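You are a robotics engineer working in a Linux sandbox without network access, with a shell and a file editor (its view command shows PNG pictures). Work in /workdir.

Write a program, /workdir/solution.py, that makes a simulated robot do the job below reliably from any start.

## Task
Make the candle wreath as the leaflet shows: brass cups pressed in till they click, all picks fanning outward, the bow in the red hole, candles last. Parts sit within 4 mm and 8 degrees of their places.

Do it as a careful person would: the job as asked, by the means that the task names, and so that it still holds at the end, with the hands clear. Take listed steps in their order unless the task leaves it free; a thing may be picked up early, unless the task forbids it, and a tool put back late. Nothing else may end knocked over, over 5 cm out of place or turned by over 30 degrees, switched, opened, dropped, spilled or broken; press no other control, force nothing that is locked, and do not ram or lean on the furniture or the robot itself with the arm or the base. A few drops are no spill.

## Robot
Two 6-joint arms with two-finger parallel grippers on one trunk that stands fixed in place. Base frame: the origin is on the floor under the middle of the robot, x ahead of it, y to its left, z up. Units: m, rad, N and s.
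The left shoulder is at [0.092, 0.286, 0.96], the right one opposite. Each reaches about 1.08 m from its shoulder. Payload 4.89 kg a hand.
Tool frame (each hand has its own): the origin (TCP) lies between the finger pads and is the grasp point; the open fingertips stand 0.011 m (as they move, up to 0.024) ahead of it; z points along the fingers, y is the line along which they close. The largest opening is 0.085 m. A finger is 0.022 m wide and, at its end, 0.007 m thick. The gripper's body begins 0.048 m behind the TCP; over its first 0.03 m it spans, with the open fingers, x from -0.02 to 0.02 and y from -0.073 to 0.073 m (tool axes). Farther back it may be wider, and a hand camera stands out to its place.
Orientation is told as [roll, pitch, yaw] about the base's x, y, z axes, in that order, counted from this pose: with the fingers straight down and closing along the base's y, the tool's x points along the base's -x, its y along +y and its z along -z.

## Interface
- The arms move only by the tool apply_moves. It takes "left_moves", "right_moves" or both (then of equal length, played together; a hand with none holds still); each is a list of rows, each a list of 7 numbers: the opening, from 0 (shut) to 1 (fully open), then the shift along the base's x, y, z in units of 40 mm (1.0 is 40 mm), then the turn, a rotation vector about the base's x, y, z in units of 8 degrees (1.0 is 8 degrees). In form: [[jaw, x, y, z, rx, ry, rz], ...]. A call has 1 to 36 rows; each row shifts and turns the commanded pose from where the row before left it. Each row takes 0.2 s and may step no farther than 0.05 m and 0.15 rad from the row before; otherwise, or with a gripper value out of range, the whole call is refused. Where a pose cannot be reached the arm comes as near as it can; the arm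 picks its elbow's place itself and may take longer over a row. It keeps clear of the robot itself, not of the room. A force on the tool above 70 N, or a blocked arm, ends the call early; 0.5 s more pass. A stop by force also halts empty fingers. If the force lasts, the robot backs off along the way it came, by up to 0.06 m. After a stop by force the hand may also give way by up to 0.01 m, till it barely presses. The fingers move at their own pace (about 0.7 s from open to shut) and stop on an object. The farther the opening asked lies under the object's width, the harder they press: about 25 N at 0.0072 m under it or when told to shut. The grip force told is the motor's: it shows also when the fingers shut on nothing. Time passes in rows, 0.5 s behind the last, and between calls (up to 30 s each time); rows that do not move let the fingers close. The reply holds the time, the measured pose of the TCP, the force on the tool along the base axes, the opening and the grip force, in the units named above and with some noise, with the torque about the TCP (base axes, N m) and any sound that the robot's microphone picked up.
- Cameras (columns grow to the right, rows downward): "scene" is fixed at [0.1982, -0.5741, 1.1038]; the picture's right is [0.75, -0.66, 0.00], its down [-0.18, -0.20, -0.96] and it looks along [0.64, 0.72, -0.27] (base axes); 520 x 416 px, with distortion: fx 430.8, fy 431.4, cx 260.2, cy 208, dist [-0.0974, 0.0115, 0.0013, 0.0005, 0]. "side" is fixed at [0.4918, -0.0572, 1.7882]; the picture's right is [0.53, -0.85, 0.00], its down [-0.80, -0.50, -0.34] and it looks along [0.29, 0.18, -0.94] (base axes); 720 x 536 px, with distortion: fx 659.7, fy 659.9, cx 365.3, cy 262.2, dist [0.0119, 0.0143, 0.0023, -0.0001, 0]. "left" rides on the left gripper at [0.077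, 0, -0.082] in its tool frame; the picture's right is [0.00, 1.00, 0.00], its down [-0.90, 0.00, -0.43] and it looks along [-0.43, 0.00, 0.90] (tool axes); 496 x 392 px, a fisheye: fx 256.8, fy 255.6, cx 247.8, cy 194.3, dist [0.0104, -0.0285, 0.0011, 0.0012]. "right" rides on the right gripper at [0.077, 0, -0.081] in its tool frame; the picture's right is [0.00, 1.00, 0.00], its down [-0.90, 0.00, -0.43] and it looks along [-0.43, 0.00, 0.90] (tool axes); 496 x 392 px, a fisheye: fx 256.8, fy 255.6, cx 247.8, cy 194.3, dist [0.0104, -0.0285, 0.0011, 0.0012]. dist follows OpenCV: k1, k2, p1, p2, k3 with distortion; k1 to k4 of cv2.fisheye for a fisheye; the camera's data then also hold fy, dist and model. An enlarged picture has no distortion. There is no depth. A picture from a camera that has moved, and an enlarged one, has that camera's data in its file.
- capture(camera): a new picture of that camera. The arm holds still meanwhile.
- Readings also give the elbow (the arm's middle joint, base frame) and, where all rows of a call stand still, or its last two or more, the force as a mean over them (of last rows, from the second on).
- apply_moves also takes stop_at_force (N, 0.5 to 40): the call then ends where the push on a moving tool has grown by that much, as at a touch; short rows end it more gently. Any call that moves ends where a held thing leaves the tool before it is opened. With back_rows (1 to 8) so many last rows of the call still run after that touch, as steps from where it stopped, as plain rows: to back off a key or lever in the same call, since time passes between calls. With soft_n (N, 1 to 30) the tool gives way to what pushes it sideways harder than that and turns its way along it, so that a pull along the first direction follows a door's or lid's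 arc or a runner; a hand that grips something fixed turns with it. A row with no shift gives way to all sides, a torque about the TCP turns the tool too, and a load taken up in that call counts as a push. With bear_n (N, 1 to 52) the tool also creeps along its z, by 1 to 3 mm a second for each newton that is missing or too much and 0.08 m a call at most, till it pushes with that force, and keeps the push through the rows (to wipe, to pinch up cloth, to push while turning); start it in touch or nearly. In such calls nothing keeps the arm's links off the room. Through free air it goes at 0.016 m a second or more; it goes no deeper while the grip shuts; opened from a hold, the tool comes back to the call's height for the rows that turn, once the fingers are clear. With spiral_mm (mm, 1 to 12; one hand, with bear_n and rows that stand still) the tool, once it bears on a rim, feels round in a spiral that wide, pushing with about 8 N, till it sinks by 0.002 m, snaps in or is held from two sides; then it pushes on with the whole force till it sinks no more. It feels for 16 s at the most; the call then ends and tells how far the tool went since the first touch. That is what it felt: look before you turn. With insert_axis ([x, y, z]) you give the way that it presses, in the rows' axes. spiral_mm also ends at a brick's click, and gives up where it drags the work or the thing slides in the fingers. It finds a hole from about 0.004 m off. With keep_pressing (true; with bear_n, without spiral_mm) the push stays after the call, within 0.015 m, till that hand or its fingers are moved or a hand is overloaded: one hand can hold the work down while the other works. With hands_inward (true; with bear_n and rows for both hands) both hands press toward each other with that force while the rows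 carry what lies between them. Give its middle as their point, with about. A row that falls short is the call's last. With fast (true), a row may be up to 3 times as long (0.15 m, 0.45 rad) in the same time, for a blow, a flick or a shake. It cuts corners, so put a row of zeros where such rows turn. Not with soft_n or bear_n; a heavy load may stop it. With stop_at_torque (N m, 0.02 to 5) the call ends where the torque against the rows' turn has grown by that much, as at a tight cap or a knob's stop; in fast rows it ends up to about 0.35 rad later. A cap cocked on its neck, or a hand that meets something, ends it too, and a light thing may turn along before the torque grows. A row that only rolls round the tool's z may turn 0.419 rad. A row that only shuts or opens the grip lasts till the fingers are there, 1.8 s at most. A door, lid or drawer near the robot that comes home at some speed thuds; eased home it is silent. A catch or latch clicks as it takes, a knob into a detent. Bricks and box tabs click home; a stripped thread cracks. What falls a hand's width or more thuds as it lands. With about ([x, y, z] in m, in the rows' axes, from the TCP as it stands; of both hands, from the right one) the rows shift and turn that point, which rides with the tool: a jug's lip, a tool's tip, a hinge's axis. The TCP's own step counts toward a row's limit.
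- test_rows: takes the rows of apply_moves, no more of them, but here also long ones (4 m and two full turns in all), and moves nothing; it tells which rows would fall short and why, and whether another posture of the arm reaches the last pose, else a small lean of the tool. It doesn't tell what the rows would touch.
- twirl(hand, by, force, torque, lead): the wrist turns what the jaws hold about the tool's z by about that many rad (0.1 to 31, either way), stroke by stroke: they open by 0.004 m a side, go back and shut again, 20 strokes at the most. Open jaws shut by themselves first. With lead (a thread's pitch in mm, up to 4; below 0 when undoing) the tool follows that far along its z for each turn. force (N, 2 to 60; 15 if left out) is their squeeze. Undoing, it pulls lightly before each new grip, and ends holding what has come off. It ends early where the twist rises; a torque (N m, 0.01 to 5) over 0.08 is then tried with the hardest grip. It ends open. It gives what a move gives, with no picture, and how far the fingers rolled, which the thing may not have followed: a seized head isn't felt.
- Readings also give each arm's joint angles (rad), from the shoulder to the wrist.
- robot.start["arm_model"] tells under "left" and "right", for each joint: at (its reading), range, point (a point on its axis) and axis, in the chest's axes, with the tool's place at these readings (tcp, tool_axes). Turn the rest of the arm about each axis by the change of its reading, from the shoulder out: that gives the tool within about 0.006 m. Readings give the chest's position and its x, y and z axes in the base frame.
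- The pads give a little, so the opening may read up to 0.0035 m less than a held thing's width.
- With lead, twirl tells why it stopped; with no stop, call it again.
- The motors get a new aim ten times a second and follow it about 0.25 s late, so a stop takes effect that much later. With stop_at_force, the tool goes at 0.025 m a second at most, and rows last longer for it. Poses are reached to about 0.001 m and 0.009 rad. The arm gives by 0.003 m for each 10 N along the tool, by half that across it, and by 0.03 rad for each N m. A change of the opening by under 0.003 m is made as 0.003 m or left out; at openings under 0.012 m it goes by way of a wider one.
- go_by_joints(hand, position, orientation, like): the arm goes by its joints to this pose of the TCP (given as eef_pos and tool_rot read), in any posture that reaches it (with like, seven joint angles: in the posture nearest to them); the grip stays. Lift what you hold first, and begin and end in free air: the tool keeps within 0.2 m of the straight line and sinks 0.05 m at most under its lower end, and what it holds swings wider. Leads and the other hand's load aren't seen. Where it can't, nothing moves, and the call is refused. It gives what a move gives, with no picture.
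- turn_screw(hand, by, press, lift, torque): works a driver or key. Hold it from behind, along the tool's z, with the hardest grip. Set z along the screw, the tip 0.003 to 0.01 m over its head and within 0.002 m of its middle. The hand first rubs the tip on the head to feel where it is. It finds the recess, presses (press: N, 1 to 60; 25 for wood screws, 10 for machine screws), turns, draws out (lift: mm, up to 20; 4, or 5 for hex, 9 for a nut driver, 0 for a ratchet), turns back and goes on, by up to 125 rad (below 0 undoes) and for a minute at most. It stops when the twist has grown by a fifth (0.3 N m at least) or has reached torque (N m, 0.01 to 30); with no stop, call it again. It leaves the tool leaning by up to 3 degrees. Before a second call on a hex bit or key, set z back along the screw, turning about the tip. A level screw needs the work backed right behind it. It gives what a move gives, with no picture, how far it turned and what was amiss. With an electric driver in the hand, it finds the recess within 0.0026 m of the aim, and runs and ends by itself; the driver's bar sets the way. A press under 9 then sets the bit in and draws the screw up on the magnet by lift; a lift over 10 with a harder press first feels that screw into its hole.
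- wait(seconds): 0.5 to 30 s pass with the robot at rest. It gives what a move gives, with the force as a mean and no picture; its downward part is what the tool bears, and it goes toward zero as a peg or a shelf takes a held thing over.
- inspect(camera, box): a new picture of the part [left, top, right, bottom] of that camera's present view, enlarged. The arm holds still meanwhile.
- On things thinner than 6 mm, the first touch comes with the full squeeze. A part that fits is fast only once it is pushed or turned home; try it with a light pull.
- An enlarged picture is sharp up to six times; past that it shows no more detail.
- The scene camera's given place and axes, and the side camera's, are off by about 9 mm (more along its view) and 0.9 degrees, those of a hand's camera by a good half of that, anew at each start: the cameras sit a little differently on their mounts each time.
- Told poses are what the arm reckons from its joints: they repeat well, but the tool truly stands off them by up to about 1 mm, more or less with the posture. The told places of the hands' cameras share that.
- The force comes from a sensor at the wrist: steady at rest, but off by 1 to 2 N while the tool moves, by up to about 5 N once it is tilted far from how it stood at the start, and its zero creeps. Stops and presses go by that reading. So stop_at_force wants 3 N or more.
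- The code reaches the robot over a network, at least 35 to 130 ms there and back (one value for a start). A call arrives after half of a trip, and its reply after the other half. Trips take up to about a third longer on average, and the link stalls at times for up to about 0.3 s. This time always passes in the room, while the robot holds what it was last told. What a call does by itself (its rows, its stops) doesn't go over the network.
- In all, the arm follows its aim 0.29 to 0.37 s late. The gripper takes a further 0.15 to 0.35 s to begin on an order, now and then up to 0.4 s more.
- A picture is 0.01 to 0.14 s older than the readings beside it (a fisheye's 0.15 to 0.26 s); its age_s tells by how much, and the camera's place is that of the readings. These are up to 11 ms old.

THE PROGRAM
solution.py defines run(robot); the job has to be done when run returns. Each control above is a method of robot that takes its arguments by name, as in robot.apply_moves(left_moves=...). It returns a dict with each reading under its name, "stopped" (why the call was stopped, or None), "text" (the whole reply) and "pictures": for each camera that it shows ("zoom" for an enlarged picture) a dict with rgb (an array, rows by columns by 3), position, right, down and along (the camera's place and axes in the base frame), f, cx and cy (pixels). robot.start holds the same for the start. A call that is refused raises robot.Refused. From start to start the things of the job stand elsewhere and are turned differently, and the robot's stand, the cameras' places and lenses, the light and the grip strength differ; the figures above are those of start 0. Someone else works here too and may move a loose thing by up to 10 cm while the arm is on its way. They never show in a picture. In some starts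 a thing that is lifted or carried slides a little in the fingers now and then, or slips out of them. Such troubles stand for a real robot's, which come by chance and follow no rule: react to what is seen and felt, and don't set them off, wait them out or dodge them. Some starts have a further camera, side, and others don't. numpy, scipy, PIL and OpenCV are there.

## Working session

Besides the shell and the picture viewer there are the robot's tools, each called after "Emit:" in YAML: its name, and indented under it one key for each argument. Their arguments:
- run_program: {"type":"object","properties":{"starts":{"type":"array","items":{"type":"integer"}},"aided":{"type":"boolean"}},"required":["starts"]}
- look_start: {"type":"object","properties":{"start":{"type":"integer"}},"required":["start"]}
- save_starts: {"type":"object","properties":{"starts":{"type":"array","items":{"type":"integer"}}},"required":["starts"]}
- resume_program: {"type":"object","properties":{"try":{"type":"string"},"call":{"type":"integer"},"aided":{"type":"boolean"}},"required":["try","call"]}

Start 0 reads:
t: 0.0
left_eef_pos: [0.6091, 0.4127, 1.0932]
left_tool_rot: [0.0, 0.0, 0.0]
left_contact_force: [0.0, 0.0, 0.0]
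left_wrist_torque: [0.0, 0.0, 0.0]
left_gripper_width: 0.0853
left_gripper_force: 0.0
left_joint angles: [-0.232, 0.103, 0.0, 1.59, 1.693, 1.571, -0.232]
left_elbow: [0.1039, 0.423, 1.3829]
right_eef_pos: [0.544, -0.1346, 1.0246]
right_tool_rot: [0.0, 0.0, 0.0]
right_contact_force: [0.0, 0.0, 0.0]
right_wrist_torque: [0.0, 0.0, 0.0]
right_gripper_width: 0.0853
right_gripper_force: 0.0
right_joint angles: [0.291, 0.166, 0.0, 1.696, 1.862, 1.571, 0.291]
right_elbow: [0.125, -0.3931, 1.3792]
chest position: [-0.0001, -0.0, 0.9598]
chest axes: [[1.0, 0.0, 0.0], [0.0, 1.0, 0.0], [0.0, 0.0, 1.0]]
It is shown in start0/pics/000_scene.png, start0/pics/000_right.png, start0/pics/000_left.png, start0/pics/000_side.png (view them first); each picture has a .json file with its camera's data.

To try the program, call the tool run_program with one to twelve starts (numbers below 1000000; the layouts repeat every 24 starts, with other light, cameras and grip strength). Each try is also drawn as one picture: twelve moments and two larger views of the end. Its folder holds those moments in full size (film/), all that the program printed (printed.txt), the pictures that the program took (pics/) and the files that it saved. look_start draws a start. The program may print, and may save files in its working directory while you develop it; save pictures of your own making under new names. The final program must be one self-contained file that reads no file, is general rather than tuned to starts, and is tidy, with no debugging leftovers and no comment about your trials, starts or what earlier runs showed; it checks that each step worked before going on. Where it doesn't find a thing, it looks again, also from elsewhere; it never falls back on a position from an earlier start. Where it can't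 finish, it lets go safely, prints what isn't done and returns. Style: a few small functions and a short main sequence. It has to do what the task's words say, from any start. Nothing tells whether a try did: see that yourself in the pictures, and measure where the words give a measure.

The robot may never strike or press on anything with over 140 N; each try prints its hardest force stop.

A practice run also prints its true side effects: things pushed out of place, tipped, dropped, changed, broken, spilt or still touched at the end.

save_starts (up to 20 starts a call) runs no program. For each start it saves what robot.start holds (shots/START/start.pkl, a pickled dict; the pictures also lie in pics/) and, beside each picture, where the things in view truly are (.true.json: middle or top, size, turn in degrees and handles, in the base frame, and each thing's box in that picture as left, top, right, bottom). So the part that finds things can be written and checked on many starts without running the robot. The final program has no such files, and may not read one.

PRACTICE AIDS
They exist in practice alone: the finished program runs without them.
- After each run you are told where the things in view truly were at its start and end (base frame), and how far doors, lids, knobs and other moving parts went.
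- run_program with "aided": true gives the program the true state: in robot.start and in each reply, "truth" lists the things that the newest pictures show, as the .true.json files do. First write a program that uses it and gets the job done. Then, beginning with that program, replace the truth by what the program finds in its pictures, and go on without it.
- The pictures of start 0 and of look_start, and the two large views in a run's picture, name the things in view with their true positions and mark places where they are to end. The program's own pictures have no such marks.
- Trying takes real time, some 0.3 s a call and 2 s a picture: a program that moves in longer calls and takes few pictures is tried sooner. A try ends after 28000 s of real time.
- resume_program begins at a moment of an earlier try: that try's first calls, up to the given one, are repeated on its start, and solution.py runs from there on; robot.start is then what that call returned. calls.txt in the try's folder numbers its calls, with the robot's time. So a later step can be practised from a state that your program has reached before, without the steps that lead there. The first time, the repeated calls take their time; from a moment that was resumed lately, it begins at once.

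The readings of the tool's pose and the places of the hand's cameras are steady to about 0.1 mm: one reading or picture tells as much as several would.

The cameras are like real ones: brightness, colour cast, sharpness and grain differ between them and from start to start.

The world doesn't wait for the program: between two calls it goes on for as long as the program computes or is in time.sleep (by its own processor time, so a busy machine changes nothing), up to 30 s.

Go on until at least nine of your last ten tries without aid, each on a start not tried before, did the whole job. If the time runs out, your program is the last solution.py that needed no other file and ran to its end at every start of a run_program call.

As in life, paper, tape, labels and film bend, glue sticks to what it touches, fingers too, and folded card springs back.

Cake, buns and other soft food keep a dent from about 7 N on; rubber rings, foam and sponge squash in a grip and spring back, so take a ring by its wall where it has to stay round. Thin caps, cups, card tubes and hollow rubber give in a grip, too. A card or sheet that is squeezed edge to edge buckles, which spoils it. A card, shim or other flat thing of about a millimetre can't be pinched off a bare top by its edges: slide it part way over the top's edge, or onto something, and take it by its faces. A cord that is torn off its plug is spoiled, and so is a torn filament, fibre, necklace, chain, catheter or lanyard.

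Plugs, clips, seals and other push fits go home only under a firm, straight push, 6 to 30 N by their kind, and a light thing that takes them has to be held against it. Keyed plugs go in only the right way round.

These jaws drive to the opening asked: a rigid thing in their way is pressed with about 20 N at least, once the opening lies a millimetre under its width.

```bash
cd /workdir; ls -laR . | head -60; cat start0/pics/*.json; nproc; python3 -V; pip list 2>/dev/null | head -80
```

```text
.:
total 16
drwxr-xr-x  4 agent agent 4096 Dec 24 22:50 .
drwxr-xr-x 22 root  root  4096 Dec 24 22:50 ..
drwxr-xr-x  2 agent agent 4096 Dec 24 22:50 pics
drwxr-xr-x  3 agent agent 4096 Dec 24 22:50 start0

./pics:
total 8
drwxr-xr-x 2 agent agent 4096 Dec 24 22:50 .
drwxr-xr-x 4 agent agent 4096 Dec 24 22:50 ..

./start0:
total 12
drwxr-xr-x 3 agent agent 4096 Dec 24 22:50 .
drwxr-xr-x 4 agent agent 4096 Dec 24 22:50 ..
drwxr-xr-x 2 agent agent 4096 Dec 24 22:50 pics

./start0/pics:
total 1508
drwxr-xr-x 2 agent agent   4096 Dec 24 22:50 .
drwxr-xr-x 3 agent agent   4096 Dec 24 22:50 ..
-rw-r--r-- 1 agent agent    267 Jan  1  1970 000_left.json
-rw-r--r-- 1 agent agent 286900 Jan  1  1970 000_left.png
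-rw-r--r-- 1 agent agent    273 Jan  1  1970 000_right.json
-rw-r--r-- 1 agent agent 301829 Jan  1  1970 000_right.png
-rw-r--r-- 1 agent agent    276 Jan  1  1970 000_scene.json
-rw-r--r-- 1 agent agent 326784 Jan  1  1970 000_scene.png
-rw-r--r-- 1 agent agent    277 Jan  1  1970 000_side.json
-rw-r--r-- 1 agent agent 597047 Jan  1  1970 000_side.png
{"position": [0.5307, 0.4126, 1.1749], "right": [-0.0001, 1.0, 0.0022], "down": [0.9029, -0.0008, 0.43], "along": [0.43, 0.002, -0.9028], "f": 256.8, "cx": 247.8, "cy": 194.3, "fy": 255.6, "dist": [0.0104, -0.0285, 0.0011, 0.0012], "model": "fisheye", "age_s": 0.183}{"position": [0.4674, -0.1355, 1.1057], "right": [-0.0001, 1.0, 0.0021], "down": [0.9026, -0.0007, 0.4306], "along": [0.4306, 0.0019, -0.9026], "f": 256.8, "cx": 247.8, "cy": 194.3, "fy": 255.6, "dist": [0.0104, -0.0285, 0.0011, 0.0012], "model": "fisheye", "age_s": 0.192}{"position": [0.1982, -0.5741, 1.1038], "right": [0.749, -0.6626, 0.0], "down": [-0.1806, -0.2042, -0.9621], "along": [0.6375, 0.7206, -0.2726], "f": 430.8, "cx": 260.2, "cy": 208.0, "fy": 431.4, "dist": [-0.0974, 0.0115, 0.0013, 0.0005, 0], "model": "radial", "age_s": 0.084}{"position": [0.4918, -0.0572, 1.7882], "right": [0.5306, -0.8476, 0.0], "down": [-0.7966, -0.4986, -0.3419], "along": [0.2898, 0.1814, -0.9397], "f": 659.7, "cx": 365.3, "cy": 262.2, "fy": 659.9, "dist": [0.0119, 0.0143, 0.0023, -0.0001, 0], "model": "radial", "age_s": 0.106}2
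Python 3.13.15
```

View /workdir/start0/pics/000_scene.png

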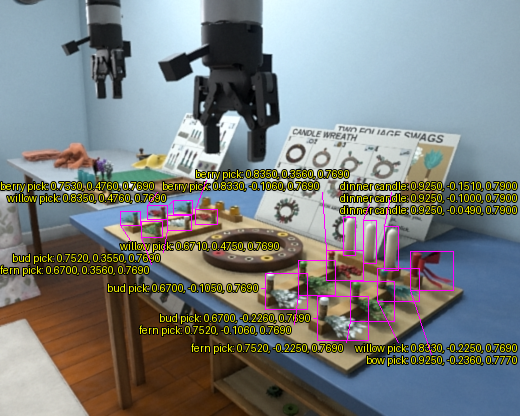

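View /workdir/start0/pics/000_side.png

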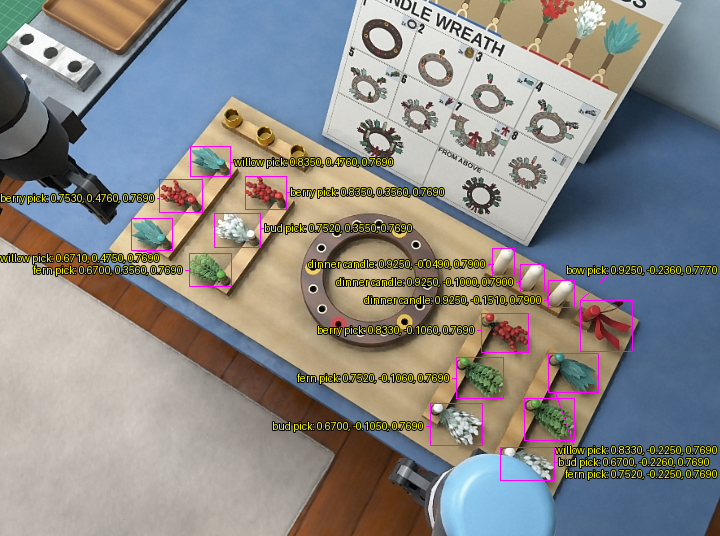

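View /workdir/start0/pics/000_left.png

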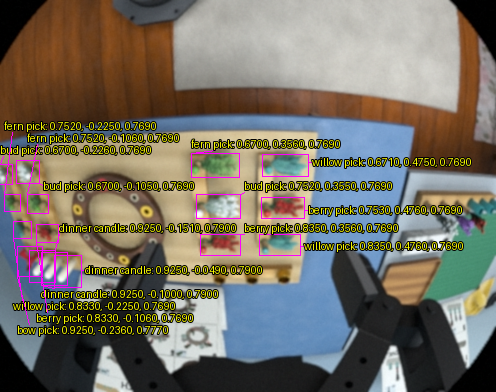

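View /workdir/start0/pics/000_right.png

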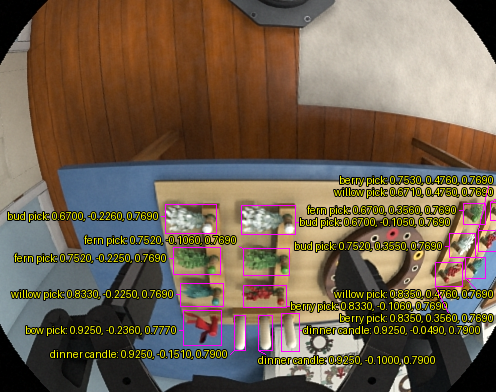

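Emit:
save_starts:
  starts: [0,1,2,3,4,5,6,7,8,9,10,11]

```text
shots/0: start.pkl, pics/000_scene.true.json, pics/000_right.true.json, pics/000_left.true.json, pics/000_side.true.json
shots/1: start.pkl, pics/000_scene.true.json, pics/000_right.true.json, pics/000_left.true.json, pics/000_side.true.json
shots/2: start.pkl, pics/000_scene.true.json, pics/000_right.true.json, pics/000_left.true.json, pics/000_side.true.json
shots/3: start.pkl, pics/000_scene.true.json, pics/000_right.true.json, pics/000_left.true.json, pics/000_side.true.json
shots/4: start.pkl, pics/000_scene.true.json, pics/000_right.true.json, pics/000_left.true.json, pics/000_side.true.json
shots/5: start.pkl, pics/000_scene.true.json, pics/000_right.true.json, pics/000_left.true.json, pics/000_side.true.json
shots/6: start.pkl, pics/000_scene.true.json, pics/000_right.true.json, pics/000_left.true.json, pics/000_side.true.json
shots/7: start.pkl, pics/000_scene.true.json, pics/000_right.true.json, pics/000_left.true.json, pics/000_side.true.json
shots/8: start.pkl, pics/000_scene.true.json, pics/000_right.true.json, pics/000_left.true.json, pics/000_side.true.json
shots/9: start.pkl, pics/000_scene.true.json, pics/000_right.true.json, pics/000_left.true.json, pics/000_side.true.json
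shots/10: start.pkl, pics/000_scene.true.json, pics/000_right.true.json, pics/000_left.true.json, pics/000_side.true.json
shots/11: start.pkl, pics/000_scene.true.json, pics/000_right.true.json, pics/000_left.true.json, pics/000_side.true.json
```

```bash
cd /workdir; ls -R shots | head -40; cat shots/0/pics/*side*.true.json; python3 -c "
import pickle
d=pickle.load(open('shots/0/start.pkl','rb'))
for k,v in d.items():
    if k!='pictures': print(k,v)
for k,v in d['pictures'].items(): print(k,{a:(b if a!='rgb' else b.shape) for a,b in v.items()})
"; python3 -c "import cv2,scipy,numpy;print(cv2.__version__,scipy.__version__,numpy.__version__)"; free -g
```

```text
shots:
0
1
10
11
2
3
4
5
6
7
8
9

shots/0:
pics
start.pkl

shots/0/pics:
000_left.json
000_left.png
000_left.true.json
000_right.json
000_right.png
000_right.true.json
000_scene.json
000_scene.png
000_scene.true.json
000_side.json
000_side.png
000_side.true.json

shots/1:
pics
start.pkl

shots/1/pics:
000_left.json
000_left.png
000_left.true.json
{"time_s": 0.0, "things": [{"name": "dinner candle", "centre": [0.925, -0.049, 0.79], "size": [0.021, 0.021, 0.098], "yaw": -90.0, "tilt": 0, "foot_top_z": [0.741, 0.839], "box": [492, 248, 514, 275]}, {"name": "dinner candle", "centre": [0.925, -0.1, 0.79], "size": [0.021, 0.021, 0.098], "yaw": -90.0, "tilt": 0, "foot_top_z": [0.741, 0.839], "box": [520, 264, 544, 291]}, {"name": "dinner candle", "centre": [0.925, -0.151, 0.79], "size": [0.021, 0.021, 0.098], "yaw": -90.0, "tilt": 0, "foot_top_z": [0.741, 0.839], "box": [548, 280, 574, 307]}, {"name": "willow pick", "centre": [0.835, 0.476, 0.769], "size": [0.08, 0.042, 0.051], "yaw": 90.0, "tilt": 3, "foot_top_z": [0.742, 0.797], "box": [190, 146, 230, 176]}, {"name": "willow pick", "centre": [0.833, -0.225, 0.769],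 "size": [0.08, 0.042, 0.051], "yaw": -90.0, "tilt": 2, "foot_top_z": [0.742, 0.797], "box": [548, 353, 598, 392]}, {"name": "willow pick", "centre": [0.671, 0.475, 0.769], "size": [0.08, 0.042, 0.051], "yaw": 90.0, "tilt": 2, "foot_top_z": [0.742, 0.797], "box": [131, 218, 172, 250]}, {"name": "bud pick", "centre": [0.67, -0.226, 0.769], "size": [0.08, 0.049, 0.051], "yaw": -90.0, "tilt": 3, "foot_top_z": [0.742, 0.797], "box": [500, 447, 554, 480]}, {"name": "bud pick", "centre": [0.67, -0.105, 0.769], "size": [0.08, 0.049, 0.051], "yaw": -90.0, "tilt": 2, "foot_top_z": [0.742, 0.797], "box": [430, 403, 482, 445]}, {"name": "bud pick", "centre": [0.752, 0.355, 0.769], "size": [0.08, 0.049, 0.051], "yaw": 90.0, "tilt": 2, "foot_top_z": [0.742, 0.797], "box": [214, 213, 260, 247]}, {"name": "fern pick", "centre": [0.752, -0.106, 0.769], "size": [0.08, 0.045, 0.051], "yaw": -90.0, "tilt": 2, "foot_top_z": [0.742, 0.797], "box": [456, 357, 503, 398]}, {"name": "fern pick", "centre": [0.752, -0.225, 0.769], "size": [0.08, 0.045, 0.051], "yaw": -90.0, "tilt": 2, "foot_top_z": [0.742, 0.797], "box": [524, 398, 574, 440]}, {"name": "fern pick", "centre": [0.67, 0.356, 0.769], "size": [0.08, 0.045, 0.051], "yaw": 90.0, "tilt": 2, "foot_top_z": [0.742, 0.797], "box": [189, 253, 231, 286]}, {"name": "berry pick", "centre": [0.833, -0.106, 0.769], "size": [0.08, 0.042, 0.051], "yaw": -90.0, "tilt": 2, "foot_top_z": [0.742, 0.797], "box": [481, 313, 528, 352]}, {"name": "berry pick", "centre": [0.753, 0.476, 0.769], "size": [0.08, 0.042, 0.051], "yaw": 90.0, "tilt": 3, "foot_top_z": [0.742, 0.797], "box": [159, 179, 202, 212]}, {"name": "berry pick", "centre": [0.835, 0.356, 0.769], "size": [0.08, 0.042, 0.051], "yaw": 90.0, "tilt": 3, "foot_top_z": [0.742, 0.797], "box": [245, 176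, 286, 209]}, {"name": "bow pick", "centre": [0.925, -0.236, 0.777], "size": [0.078, 0.066, 0.065], "yaw": -90.0, "tilt": 2, "foot_top_z": [0.742, 0.811], "box": [580, 300, 632, 351]}]}stopped None
text t: 0.0
left_eef_pos: [0.6091, 0.4127, 1.0932]
left_tool_rot: [0.0, 0.0, 0.0]
left_contact_force: [0.0, 0.0, 0.0]
left_wrist_torque: [0.0, 0.0, 0.0]
left_gripper_width: 0.0853
left_gripper_force: 0.0
left_joint angles: [-0.232, 0.103, 0.0, 1.59, 1.693, 1.571, -0.232]
left_elbow: [0.1039, 0.423, 1.3829]
right_eef_pos: [0.544, -0.1346, 1.0246]
right_tool_rot: [0.0, 0.0, 0.0]
right_contact_force: [0.0, 0.0, 0.0]
right_wrist_torque: [0.0, 0.0, 0.0]
right_gripper_width: 0.0853
right_gripper_force: 0.0
right_joint angles: [0.291, 0.166, 0.0, 1.696, 1.862, 1.571, 0.291]
right_elbow: [0.125, -0.3931, 1.3792]
chest position: [-0.0001, -0.0, 0.9598]
chest axes: [[1.0, 0.0, 0.0], [0.0, 1.0, 0.0], [0.0, 0.0, 1.0]]
t 0.0
left_eef_pos [0.6091, 0.4127, 1.0932]
left_tool_rot [0.0, 0.0, 0.0]
left_contact_force [0.0, 0.0, 0.0]
left_wrist_torque [0.0, 0.0, 0.0]
left_gripper_width 0.0853
left_gripper_force 0.0
left_joint angles [-0.232, 0.103, 0.0, 1.59, 1.693, 1.571, -0.232]
left_elbow [0.1039, 0.423, 1.3829]
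right_eef_pos [0.544, -0.1346, 1.0246]
right_tool_rot [0.0, 0.0, 0.0]
right_contact_force [0.0, 0.0, 0.0]
right_wrist_torque [0.0, 0.0, 0.0]
right_gripper_width 0.0853
right_gripper_force 0.0
right_joint angles [0.291, 0.166, 0.0, 1.696, 1.862, 1.571, 0.291]
right_elbow [0.125, -0.3931, 1.3792]
chest position [-0.0001, -0.0, 0.9598]
chest axes [[1.0, 0.0, 0.0], [0.0, 1.0, 0.0], [0.0, 0.0, 1.0]]
arm_model {'left': {'at': [-0.23283, 0.10245, 0.0, 1.58999, 1.69262, 1.57115, -0.23248], 'range': [[-2.96706, 2.96706], [-1.65806, 1.95477], [0.0, 0.0], [0.03491, 2.86234], [-1.15192, 4.76475], [-2.96706, 2.96706], [-3.05433, 3.05433]], 'point': [[0.06, 0.42, 0.0], [0.0919, 0.2857, 0.0], [0.0919, 0.2857, 0.0], [0.1039, 0.4232, 0.4228], [0.4825, 0.513, 0.3752], [0.5118, 0.3894, 0.3752], [0.6091, 0.4126, 0.2752]], 'axis': [[0.0, 0.0, -1.0], [-0.2308, 0.973, 0.0], [0.0, 0.0, 0.0], [-0.2308, 0.973, 0.0], [0.2308, -0.973, 0.0], [0.973, 0.2308, 0.0001], [0.0, -0.0003, 1.0]], 'slides': [False, False, False, False, False, False, False], 'tcp': [0.6091, 0.4126, 0.1331], 'tool_axes': [[-1.0, -0.0003, 0.0], [-0.0003, 1.0, 0.0003], [0.0, 0.0003, -1.0]]}, 'right': {'at': [0.29147, 0.16528, 0.0, 1.69646, 1.86244, 1.57027, 0.29164], 'range': [[-2.96706, 2.96706], [-1.65806, 1.95477], [0.0, 0.0], [0.03491, 2.86234], [-1.15192, 4.76475], [-2.96706, 2.96706], [-3.05433, 3.05433]], 'point': [[0.06, -0.42, 0.0], [0.0203, -0.2878, 0.0], [0.0203, -0.2878, 0.0], [0.125, -0.3932, 0.4192], [0.4846, -0.2853, 0.3067], [0.4481, -0.1636, 0.3067], [0.544, -0.1348, 0.2068]], 'axis': [[0.0, 0.0, 1.0], [-0.2874, 0.9578, 0.0], [0.0, 0.0, 0.0], [-0.2874, 0.9578, 0.0], [0.2874, -0.9578, 0.0], [-0.9578, -0.2874, -0.0007], [0.0005, 0.0006, -1.0]], 'slides': [False, False, False, False, False, False, False], 'tcp': [0.544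, -0.1347, 0.0647], 'tool_axes': [[-1.0, 0.0001, -0.0005], [0.0001, 1.0, 0.0006], [0.0005, 0.0006, -1.0]]}}
scene {'position': array([ 0.1982, -0.5741,  1.1038]), 'right': array([ 0.749 , -0.6626,  0.    ]), 'down': array([-0.1806, -0.2042, -0.9621]), 'along': array([ 0.6375,  0.7206, -0.2726]), 'f': 430.8, 'cx': 260.2, 'cy': 208.0, 'fy': 431.4, 'dist': array([-0.0974,  0.0115,  0.0013,  0.0005,  0.    ]), 'model': 'radial', 'age_s': 0.084, 'rgb': (416, 520, 3)}
right {'position': array([ 0.4674, -0.1355,  1.1057]), 'right': array([-1.0e-04,  1.0e+00,  2.1e-03]), 'down': array([ 9.026e-01, -7.000e-04,  4.306e-01]), 'along': array([ 0.4306,  0.0019, -0.9026]), 'f': 256.8, 'cx': 247.8, 'cy': 194.3, 'fy': 255.6, 'dist': array([ 0.0104, -0.0285,  0.0011,  0.0012]), 'model': 'fisheye', 'age_s': 0.192, 'rgb': (392, 496, 3)}
left {'position': array([0.5307, 0.4126, 1.1749]), 'right': array([-1.0e-04,  1.0e+00,  2.2e-03]), 'down': array([ 9.029e-01, -8.000e-04,  4.300e-01]), 'along': array([ 0.43  ,  0.002 , -0.9028]), 'f': 256.8, 'cx': 247.8, 'cy': 194.3, 'fy': 255.6, 'dist': array([ 0.0104, -0.0285,  0.0011,  0.0012]), 'model': 'fisheye', 'age_s': 0.183, 'rgb': (392, 496, 3)}
side {'position': array([ 0.4918, -0.0572,  1.7882]), 'right': array([ 0.5306, -0.8476,  0.    ]), 'down': array([-0.7966, -0.4986, -0.3419]), 'along': array([ 0.2898,  0.1814, -0.9397]), 'f': 659.7, 'cx': 365.3, 'cy': 262.2, 'fy': 659.9, 'dist': array([ 0.0119,  0.0143,  0.0023, -0.0001,  0.    ]), 'model': 'radial', 'age_s': 0.106, 'rgb': (536, 720, 3)}
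4.12.0 1.16.1 2.3.5
               total        used        free      shared  buff/cache   available
Mem:               3           0           3           0           0           3
Swap:              0           0           0
```

```bash
cd /workdir; mkdir -p v; cat > mont.py <<'E'
import sys,cv2,numpy as np
def mont(files,out,cols,scale=1.0,labels=True):
    ims=[cv2.imread(f) if isinstance(f,str) else f for f in files]
    ims=[i for i in ims if i is not None]
    ims=[cv2.resize(i,None,fx=scale,fy=scale,interpolation=cv2.INTER_CUBIC if scale>1 else cv2.INTER_AREA) for i in ims]
    H=max(i.shape[0] for i in ims);W=max(i.shape[1] for i in ims)
    rows=(len(ims)+cols-1)//cols
    M=np.zeros((rows*H,cols*W,3),np.uint8)
    for k,i in enumerate(ims):
        M[k//cols*H:k//cols*H+i.shape[0],k%cols*W:k%cols*W+i.shape[1]]=i
        if labels: cv2.putText(M,str(k),(k%cols*W+3,k//cols*H+16),0,.55,(0,255,255),2)
    cv2.imwrite(out,M)
if __name__=='__main__':
    mont(sys.argv[4:],sys.argv[1],int(sys.argv[2]),float(sys.argv[3]))
E
python3 mont.py v/side.png 3 0.9 shots/{0,1,2,3,4,5}/pics/000_side.png;python3 mont.py v/side2.png 3 0.9 shots/{6,7,8,9,10,11}/pics/000_side.png; python3 mont.py v/scene.png 4 0.9 shots/{0,1,2,3,4,5,6,7,8,9,10,11}/pics/000_scene.png
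```

```text
(no output)
```

View /workdir/v/side.png

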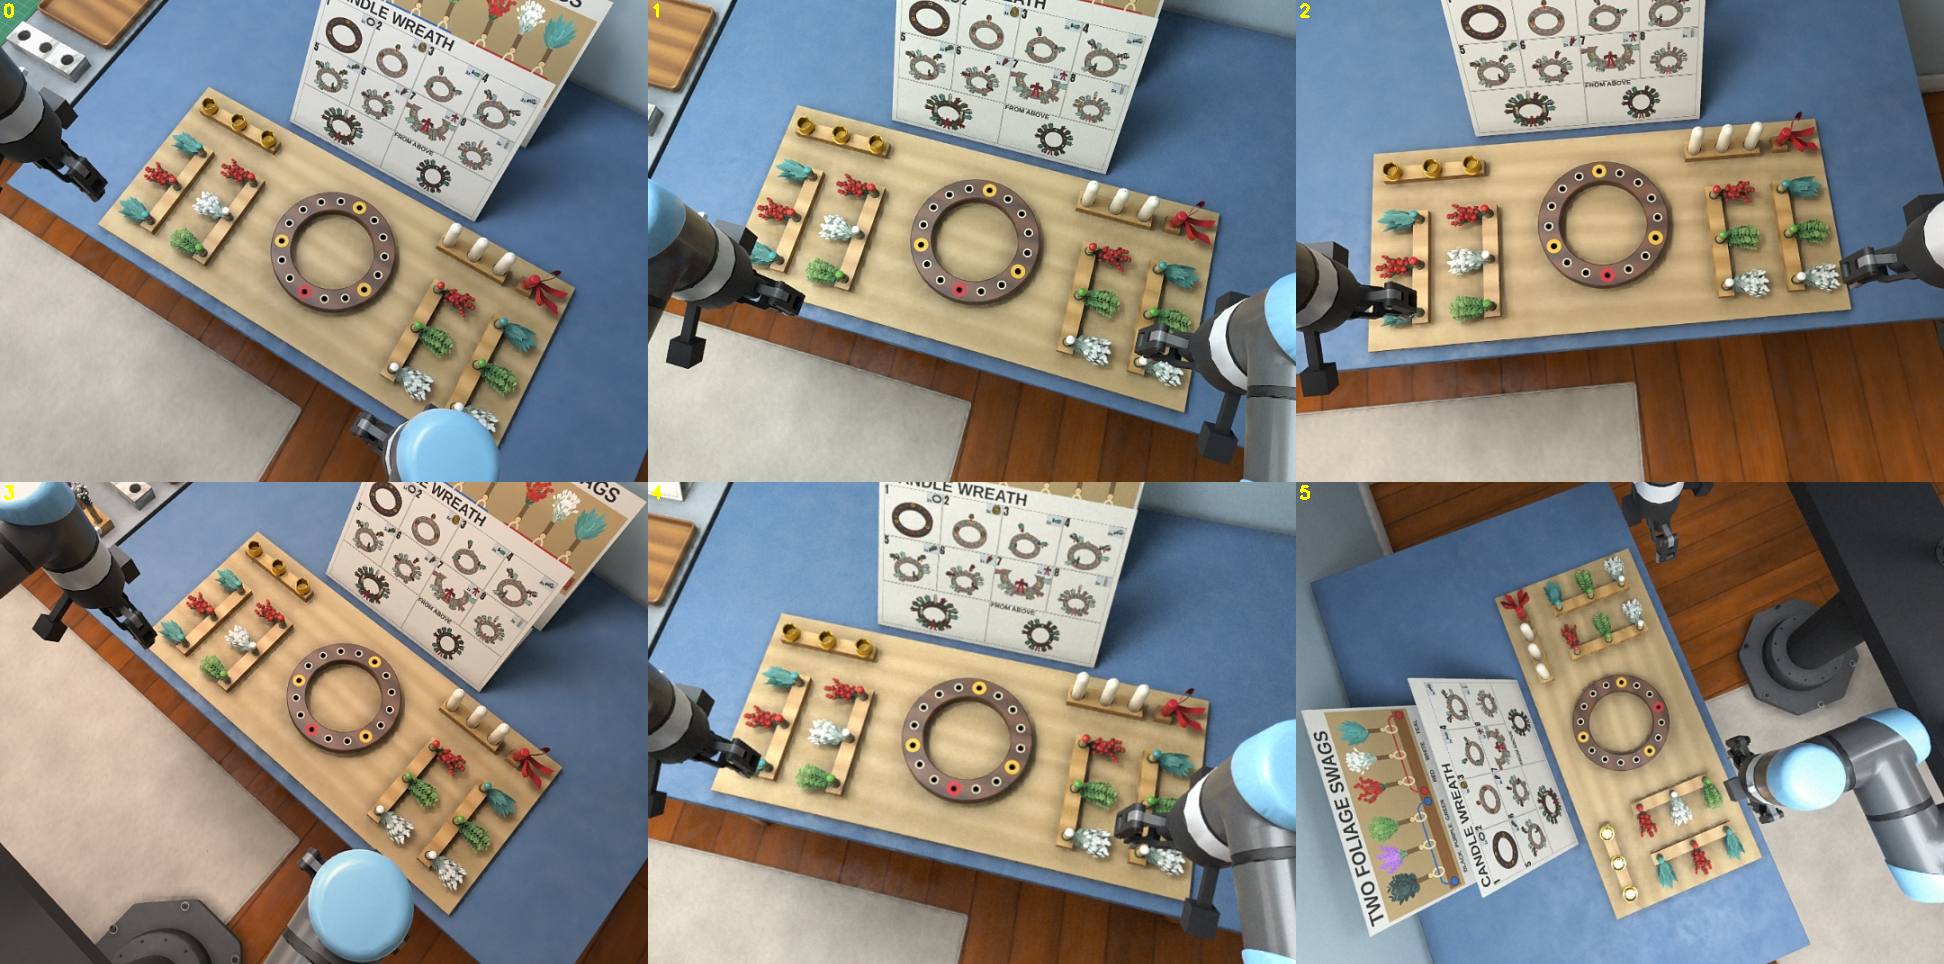

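View /workdir/v/scene.png

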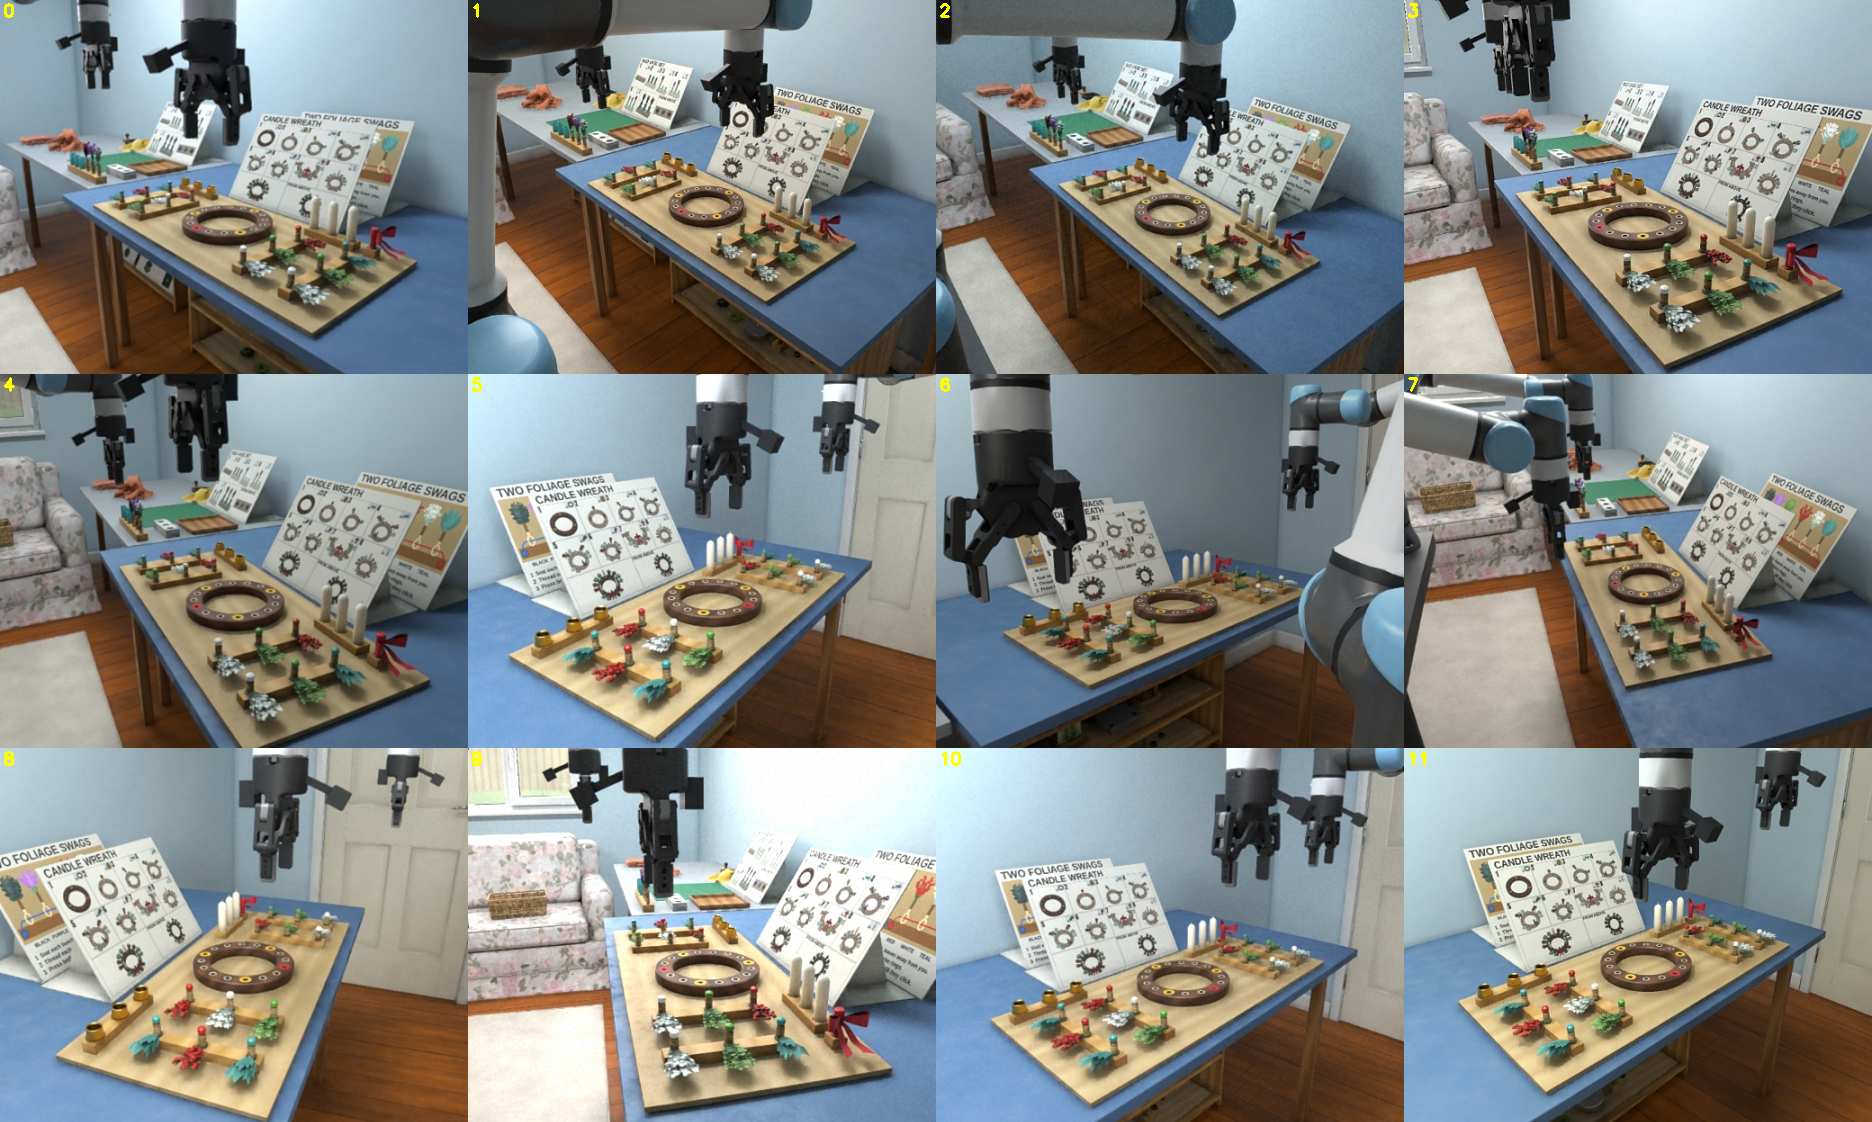

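Emit:
save_starts:
  starts: [12,13,14,15,16,17,18,19,20,21,22,23]

```text
shots/12: start.pkl, pics/000_scene.true.json, pics/000_right.true.json, pics/000_left.true.json, pics/000_side.true.json
shots/13: start.pkl, pics/000_scene.true.json, pics/000_right.true.json, pics/000_left.true.json, pics/000_side.true.json
shots/14: start.pkl, pics/000_scene.true.json, pics/000_right.true.json, pics/000_left.true.json, pics/000_side.true.json
shots/15: start.pkl, pics/000_scene.true.json, pics/000_right.true.json, pics/000_left.true.json, pics/000_side.true.json
shots/16: start.pkl, pics/000_scene.true.json, pics/000_right.true.json, pics/000_left.true.json, pics/000_side.true.json
shots/17: start.pkl, pics/000_scene.true.json, pics/000_right.true.json, pics/000_left.true.json, pics/000_side.true.json
shots/18: start.pkl, pics/000_scene.true.json, pics/000_right.true.json, pics/000_left.true.json, pics/000_side.true.json
shots/19: start.pkl, pics/000_scene.true.json, pics/000_right.true.json, pics/000_left.true.json, pics/000_side.true.json
shots/20: start.pkl, pics/000_scene.true.json, pics/000_right.true.json, pics/000_left.true.json, pics/000_side.true.json
shots/21: start.pkl, pics/000_scene.true.json, pics/000_right.true.json, pics/000_left.true.json, pics/000_side.true.json
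shots/22: start.pkl, pics/000_scene.true.json, pics/000_right.true.json, pics/000_left.true.json, pics/000_side.true.json
shots/23: start.pkl, pics/000_scene.true.json, pics/000_right.true.json, pics/000_left.true.json, pics/000_side.true.json
```

```bash
cd /workdir; cat > t1.py <<'E'
import json,glob,pickle
for s in range(24):
    T={}
    for f in glob.glob(f'shots/{s}/pics/*.true.json'):
        for t in json.load(open(f))['things']:
            T[(t['name'],tuple(t['centre']))]=t
    d=pickle.load(open(f'shots/{s}/start.pkl','rb'))
    print(s,list(d['pictures']),d['left_eef_pos'],d['right_eef_pos'],d['left_tool_rot'],d['chest position'],len(T))
    for k in sorted(T):
        if s<3 or k[0] in('bow pick',) or 'pick' not in k[0] and 'candle' not in k[0]: print('   ',k,T[k]['yaw'],T[k]['size'],T[k].get('foot_top_z'))
E
python3 t1.py
```

```text
0 ['scene', 'right', 'left', 'side'] [0.6091, 0.4127, 1.0932] [0.544, -0.1346, 1.0246] [0.0, 0.0, 0.0] [-0.0001, -0.0, 0.9598] 16
    ('berry pick', (0.753, 0.476, 0.769)) 90.0 [0.08, 0.042, 0.051] [0.742, 0.797]
    ('berry pick', (0.833, -0.106, 0.769)) -90.0 [0.08, 0.042, 0.051] [0.742, 0.797]
    ('berry pick', (0.835, 0.356, 0.769)) 90.0 [0.08, 0.042, 0.051] [0.742, 0.797]
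    ('bow pick', (0.925, -0.236, 0.777)) -90.0 [0.078, 0.066, 0.065] [0.742, 0.811]
    ('bud pick', (0.67, -0.226, 0.769)) -90.0 [0.08, 0.049, 0.051] [0.742, 0.797]
    ('bud pick', (0.67, -0.105, 0.769)) -90.0 [0.08, 0.049, 0.051] [0.742, 0.797]
    ('bud pick', (0.752, 0.355, 0.769)) 90.0 [0.08, 0.049, 0.051] [0.742, 0.797]
    ('dinner candle', (0.925, -0.151, 0.79)) -90.0 [0.021, 0.021, 0.098] [0.741, 0.839]
    ('dinner candle', (0.925, -0.1, 0.79)) -90.0 [0.021, 0.021, 0.098] [0.741, 0.839]
    ('dinner candle', (0.925, -0.049, 0.79)) -90.0 [0.021, 0.021, 0.098] [0.741, 0.839]
    ('fern pick', (0.67, 0.356, 0.769)) 90.0 [0.08, 0.045, 0.051] [0.742, 0.797]
    ('fern pick', (0.752, -0.225, 0.769)) -90.0 [0.08, 0.045, 0.051] [0.742, 0.797]
    ('fern pick', (0.752, -0.106, 0.769)) -90.0 [0.08, 0.045, 0.051] [0.742, 0.797]
    ('willow pick', (0.671, 0.475, 0.769)) 90.0 [0.08, 0.042, 0.051] [0.742, 0.797]
    ('willow pick', (0.833, -0.225, 0.769)) -90.0 [0.08, 0.042, 0.051] [0.742, 0.797]
    ('willow pick', (0.835, 0.476, 0.769)) 90.0 [0.08, 0.042, 0.051] [0.742, 0.797]
1 ['scene', 'right', 'left', 'side'] [0.5679, 0.2783, 1.0747] [0.6234, -0.2302, 1.114] [0.0, -0.002, -0.003] [0.0001, -0.0, 0.96] 16
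    ('berry pick', (0.753, 0.426, 0.769)) 90.0 [0.08, 0.042, 0.051] [0.742, 0.797]
    ('berry pick', (0.833, -0.156, 0.769)) -90.0 [0.08, 0.042, 0.051] [0.742, 0.797]
    ('berry pick', (0.835, 0.306, 0.769)) 90.0 [0.08, 0.042, 0.051] [0.742, 0.797]
    ('bow pick', (0.925, -0.286, 0.777)) -90.0 [0.078, 0.066, 0.065] [0.742, 0.811]
    ('bud pick', (0.67, -0.276, 0.769)) -90.0 [0.08, 0.049, 0.051] [0.742, 0.797]
    ('bud pick', (0.67, -0.155, 0.769)) -90.0 [0.08, 0.049, 0.051] [0.742, 0.797]
    ('bud pick', (0.752, 0.305, 0.769)) 90.0 [0.08, 0.049, 0.051] [0.742, 0.797]
    ('dinner candle', (0.925, -0.201, 0.79)) -90.0 [0.021, 0.021, 0.098] [0.741, 0.839]
    ('dinner candle', (0.925, -0.15, 0.79)) -90.0 [0.021, 0.021, 0.098] [0.741, 0.839]
    ('dinner candle', (0.925, -0.099, 0.79)) -90.0 [0.021, 0.021, 0.098] [0.741, 0.839]
    ('fern pick', (0.67, 0.306, 0.769)) 90.0 [0.08, 0.045, 0.051] [0.742, 0.797]
    ('fern pick', (0.752, -0.275, 0.769)) -90.0 [0.08, 0.045, 0.051] [0.742, 0.797]
    ('fern pick', (0.752, -0.156, 0.769)) -90.0 [0.08, 0.045, 0.051] [0.742, 0.797]
    ('willow pick', (0.671, 0.425, 0.769)) 90.0 [0.08, 0.042, 0.051] [0.742, 0.797]
    ('willow pick', (0.833, -0.275, 0.769)) -90.0 [0.08, 0.042, 0.051] [0.742, 0.797]
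    ('willow pick', (0.835, 0.426, 0.769)) 90.0 [0.08, 0.042, 0.051] [0.742, 0.797]
2 ['scene', 'right', 'left', 'side'] [0.6168, 0.2598, 1.0705] [0.6013, -0.3498, 1.1104] [0.0, 0.0, 0.0] [-0.0, -0.0002, 0.9603] 16
    ('berry pick', (0.753, 0.326, 0.769)) 90.0 [0.08, 0.042, 0.051] [0.742, 0.797]
    ('berry pick', (0.833, -0.256, 0.769)) -90.0 [0.08, 0.042, 0.051] [0.742, 0.797]
    ('berry pick', (0.835, 0.206, 0.769)) 90.0 [0.08, 0.042, 0.051] [0.742, 0.797]
    ('bow pick', (0.925, -0.386, 0.777)) -90.0 [0.078, 0.066, 0.065] [0.742, 0.811]
    ('bud pick', (0.67, -0.376, 0.769)) -90.0 [0.08, 0.049, 0.051] [0.742, 0.797]
    ('bud pick', (0.67, -0.255, 0.769)) -90.0 [0.08, 0.049, 0.051] [0.742, 0.797]
    ('bud pick', (0.752, 0.205, 0.769)) 90.0 [0.08, 0.049, 0.051] [0.742, 0.797]
    ('dinner candle', (0.925, -0.301, 0.79)) -90.0 [0.021, 0.021, 0.098] [0.741, 0.839]
    ('dinner candle', (0.925, -0.25, 0.79)) -90.0 [0.021, 0.021, 0.098] [0.741, 0.839]
    ('dinner candle', (0.925, -0.199, 0.79)) -90.0 [0.021, 0.021, 0.098] [0.741, 0.839]
    ('fern pick', (0.67, 0.206, 0.769)) 90.0 [0.08, 0.045, 0.051] [0.742, 0.797]
    ('fern pick', (0.752, -0.375, 0.769)) -90.0 [0.08, 0.045, 0.051] [0.742, 0.797]
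    ('fern pick', (0.752, -0.256, 0.769)) -90.0 [0.08, 0.045, 0.051] [0.742, 0.797]
    ('willow pick', (0.671, 0.325, 0.769)) 90.0 [0.08, 0.042, 0.051] [0.742, 0.797]
    ('willow pick', (0.833, -0.375, 0.769)) -90.0 [0.08, 0.042, 0.051] [0.742, 0.797]
    ('willow pick', (0.835, 0.326, 0.769)) 90.0 [0.08, 0.042, 0.051] [0.742, 0.797]
3 ['scene', 'right', 'left', 'side'] [0.5869, 0.277, 1.0558] [0.5124, -0.2262, 1.0845] [0.0, 0.0, 0.0] [0.0, -0.0, 0.9599] 16
    ('bow pick', (0.925, -0.336, 0.777)) -90.0 [0.078, 0.066, 0.065] [0.742, 0.811]
4 ['scene', 'right', 'left', 'side'] [0.6062, 0.4076, 1.0213] [0.6092, -0.1579, 1.1048] [0.0, 0.0, 0.0] [-0.0001, 0.0, 0.9601] 16
    ('bow pick', (0.925, -0.236, 0.777)) -90.0 [0.078, 0.066, 0.065] [0.742, 0.811]
5 ['scene', 'right', 'left', 'side'] [0.6502, 0.2816, 1.0184] [0.6309, -0.1882, 1.047] [0.0, 0.0, 0.0] [0.0, -0.0001, 0.96] 16
    ('bow pick', (0.925, -0.286, 0.777)) -90.0 [0.078, 0.066, 0.065] [0.742, 0.811]
6 ['scene', 'right', 'left', 'side'] [0.4087, 0.593, 1.0198] [0.5747, -0.2659, 1.0188] [0.0, 0.0, 0.0] [0.0, -0.0001, 0.9599] 16
    ('bow pick', (0.925, -0.386, 0.777)) -90.0 [0.078, 0.066, 0.065] [0.742, 0.811]
7 ['scene', 'right', 'left', 'side'] [0.6731, 0.2525, 1.0394] [0.5138, -0.2244, 1.0105] [0.0, 0.0, 0.0] [-0.0002, 0.0, 0.96] 16
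    ('bow pick', (0.925, -0.336, 0.777)) -90.0 [0.078, 0.066, 0.065] [0.742, 0.811]
8 ['scene', 'right', 'left', 'side'] [0.662, 0.3155, 1.0374] [0.5157, -0.2208, 1.0559] [0.0, 0.0, 0.0] [-0.0002, 0.0001, 0.9602] 16
    ('bow pick', (0.925, -0.286, 0.777)) -90.0 [0.078, 0.066, 0.065] [0.742, 0.811]
9 ['scene', 'right', 'left', 'side'] [0.561, 0.205, 1.0748] [0.6472, -0.3735, 1.0139] [-0.002, 0.0, -0.003] [0.0001, 0.0, 0.96] 16
    ('bow pick', (0.925, -0.386, 0.777)) -90.0 [0.078, 0.066, 0.065] [0.742, 0.811]
10 ['scene', 'right', 'left', 'side'] [0.5292, 0.1852, 1.0603] [0.598, -0.2455, 1.0438] [0.0, -0.002, 0.0] [-0.0001, 0.0, 0.96] 16
    ('bow pick', (0.925, -0.336, 0.777)) -90.0 [0.078, 0.066, 0.065] [0.742, 0.811]
11 ['scene', 'right', 'left', 'side'] [0.5794, 0.2168, 1.036] [0.6132, -0.1937, 1.1011] [0.0, 0.0, 0.0] [-0.0, 0.0001, 0.9599] 16
    ('bow pick', (0.925, -0.336, 0.777)) -90.0 [0.078, 0.066, 0.065] [0.742, 0.811]
12 ['scene', 'right', 'left', 'side'] [0.5146, 0.2211, 1.1127] [0.5843, -0.1918, 1.1034] [-0.002, 0.0, 0.0] [-0.0, -0.0001, 0.96] 16
    ('bow pick', (0.925, -0.336, 0.777)) -90.0 [0.078, 0.066, 0.065] [0.742, 0.811]
13 ['scene', 'right', 'left', 'side'] [0.5096, 0.2337, 1.0816] [0.521, -0.2063, 1.0878] [0.0, 0.0, 0.0] [-0.0002, 0.0001, 0.9602] 16
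    ('bow pick', (0.925, -0.336, 0.777)) -90.0 [0.078, 0.066, 0.065] [0.742, 0.811]
14 ['scene', 'right', 'left', 'side'] [0.624, 0.3349, 1.0573] [0.5441, -0.2603, 1.0395] [0.0, 0.0, 0.0] [-0.0, 0.0001, 0.9601] 16
    ('bow pick', (0.925, -0.336, 0.777)) -90.0 [0.078, 0.066, 0.065] [0.742, 0.811]
15 ['scene', 'right', 'left', 'side'] [0.6126, 0.2441, 1.1078] [0.6474, -0.3461, 1.0438] [0.0, 0.0, 0.0] [0.0001, -0.0001, 0.9601] 16
    ('bow pick', (0.925, -0.336, 0.777)) -90.0 [0.078, 0.066, 0.065] [0.742, 0.811]
16 ['scene', 'right', 'left', 'side'] [0.6529, 0.3348, 1.0998] [0.5328, -0.1734, 1.0822] [0.0, 0.0, 0.0] [0.0001, 0.0, 0.9599] 16
    ('bow pick', (0.925, -0.336, 0.777)) -90.0 [0.078, 0.066, 0.065] [0.742, 0.811]
17 ['scene', 'right', 'left', 'side'] [0.5416, 0.2574, 1.0365] [0.5806, -0.3136, 1.0706] [0.0, 0.0, 0.0] [-0.0001, -0.0002, 0.96] 16
    ('bow pick', (0.925, -0.336, 0.777)) -90.0 [0.078, 0.066, 0.065] [0.742, 0.811]
18 ['scene', 'right', 'left', 'side'] [0.6639, 0.3126, 1.0232] [0.6575, -0.3605, 1.1136] [0.0, -0.002, -0.002] [0.0, 0.0, 0.9603] 16
    ('bow pick', (0.925, -0.336, 0.777)) -90.0 [0.078, 0.066, 0.065] [0.742, 0.811]
19 ['scene', 'right', 'left', 'side'] [0.5631, 0.2207, 1.1089] [0.6418, -0.3213, 1.1021] [0.0, 0.0, 0.002] [0.0, 0.0, 0.96] 16
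    ('bow pick', (0.925, -0.336, 0.777)) -90.0 [0.078, 0.066, 0.065] [0.742, 0.811]
20 ['scene', 'right', 'left', 'side'] [0.6836, 0.2539, 1.0249] [0.6768, -0.3425, 1.0298] [0.0, -0.002, 0.002] [-0.0001, -0.0001, 0.9599] 16
    ('bow pick', (0.925, -0.336, 0.777)) -90.0 [0.078, 0.066, 0.065] [0.742, 0.811]
21 ['scene', 'right', 'left', 'side'] [0.6282, 0.2397, 1.0736] [0.5807, -0.2164, 1.0246] [0.0, 0.002, 0.0] [0.0, 0.0, 0.9599] 16
    ('bow pick', (0.925, -0.336, 0.777)) -90.0 [0.078, 0.066, 0.065] [0.742, 0.811]
22 ['scene', 'right', 'left', 'side'] [0.6258, 0.2296, 1.0138] [0.6667, -0.2086, 1.0312] [0.0, 0.0, 0.0] [0.0, -0.0, 0.9601] 16
    ('bow pick', (0.925, -0.336, 0.777)) -90.0 [0.078, 0.066, 0.065] [0.742, 0.811]
23 ['scene', 'right', 'left', 'side'] [0.534, 0.2881, 1.0395] [0.589, -0.1954, 1.0211] [0.0, 0.0, -0.002] [0.0, 0.0002, 0.9601] 16
    ('bow pick', (0.925, -0.336, 0.777)) -90.0 [0.078, 0.066, 0.065] [0.742, 0.811]
```

Emit:
look_start:
  start: 1

```text
t: 0.0
left_eef_pos: [0.5679, 0.2783, 1.0747]
left_tool_rot: [0.0, -0.002, -0.003]
left_contact_force: [0.0, 0.0, 0.0]
left_wrist_torque: [0.0, 0.0, 0.0]
left_gripper_width: 0.0851
left_gripper_force: 0.0
left_joint angles: [0.016, 0.056, 0.0, 1.689, 1.747, 1.571, 0.012]
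left_elbow: [0.0829, 0.4131, 1.3841]
right_eef_pos: [0.6234, -0.2302, 1.114]
right_tool_rot: [0.0, 0.0, 0.0]
right_contact_force: [0.0, 0.0, 0.0]
right_wrist_torque: [0.0, 0.0, 0.0]
right_gripper_width: 0.0851
right_gripper_force: 0.0
right_joint angles: [0.098, 0.208, 0.0, 1.412, 1.621, 1.571, 0.098]
right_elbow: [0.1469, -0.4039, 1.3758]
chest position: [0.0001, -0.0, 0.96]
chest axes: [[1.0, 0.0, 0.0], [0.0, 1.0, 0.0], [0.0, 0.0, 1.0]]
pictures: runs/003_start1/pics/000_scene.png, runs/003_start1/pics/000_right.png, runs/003_start1/pics/000_left.png, runs/003_start1/pics/000_side.png
```

```bash
cd /workdir; cat > solution.py <<'E'
import numpy as np, cv2, json
def run(robot):
    print(json.dumps(robot.start.get('truth'),default=str)[:6000])
    print([k for k in robot.start])
    print(dir(robot))
    r=robot.inspect(camera='side',box=[320,0,620,250])
    print(r['text'])
    print({k:v for k,v in r['pictures']['zoom'].items() if k!='rgb'}, r['pictures']['zoom']['rgb'].shape)
    for b in ([340,0,470,100],[420,20,550,130],[490,60,620,170],[330,60,460,170],[420,100,560,250],[290,200,450,360],[210,90,330,190],[480,230,640,360],[420,340,560,460],[150,160,290,300]):
        r=robot.inspect(camera='side',box=b)
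    r=robot.inspect(camera='scene',box=[250,120,420,260])
    r=robot.inspect(camera='scene',box=[250,240,400,360])
    r=robot.inspect(camera='scene',box=[330,200,470,320])
    r=robot.inspect(camera='scene',box=[170,180,320,290])
E
```

```text
(no output)
```

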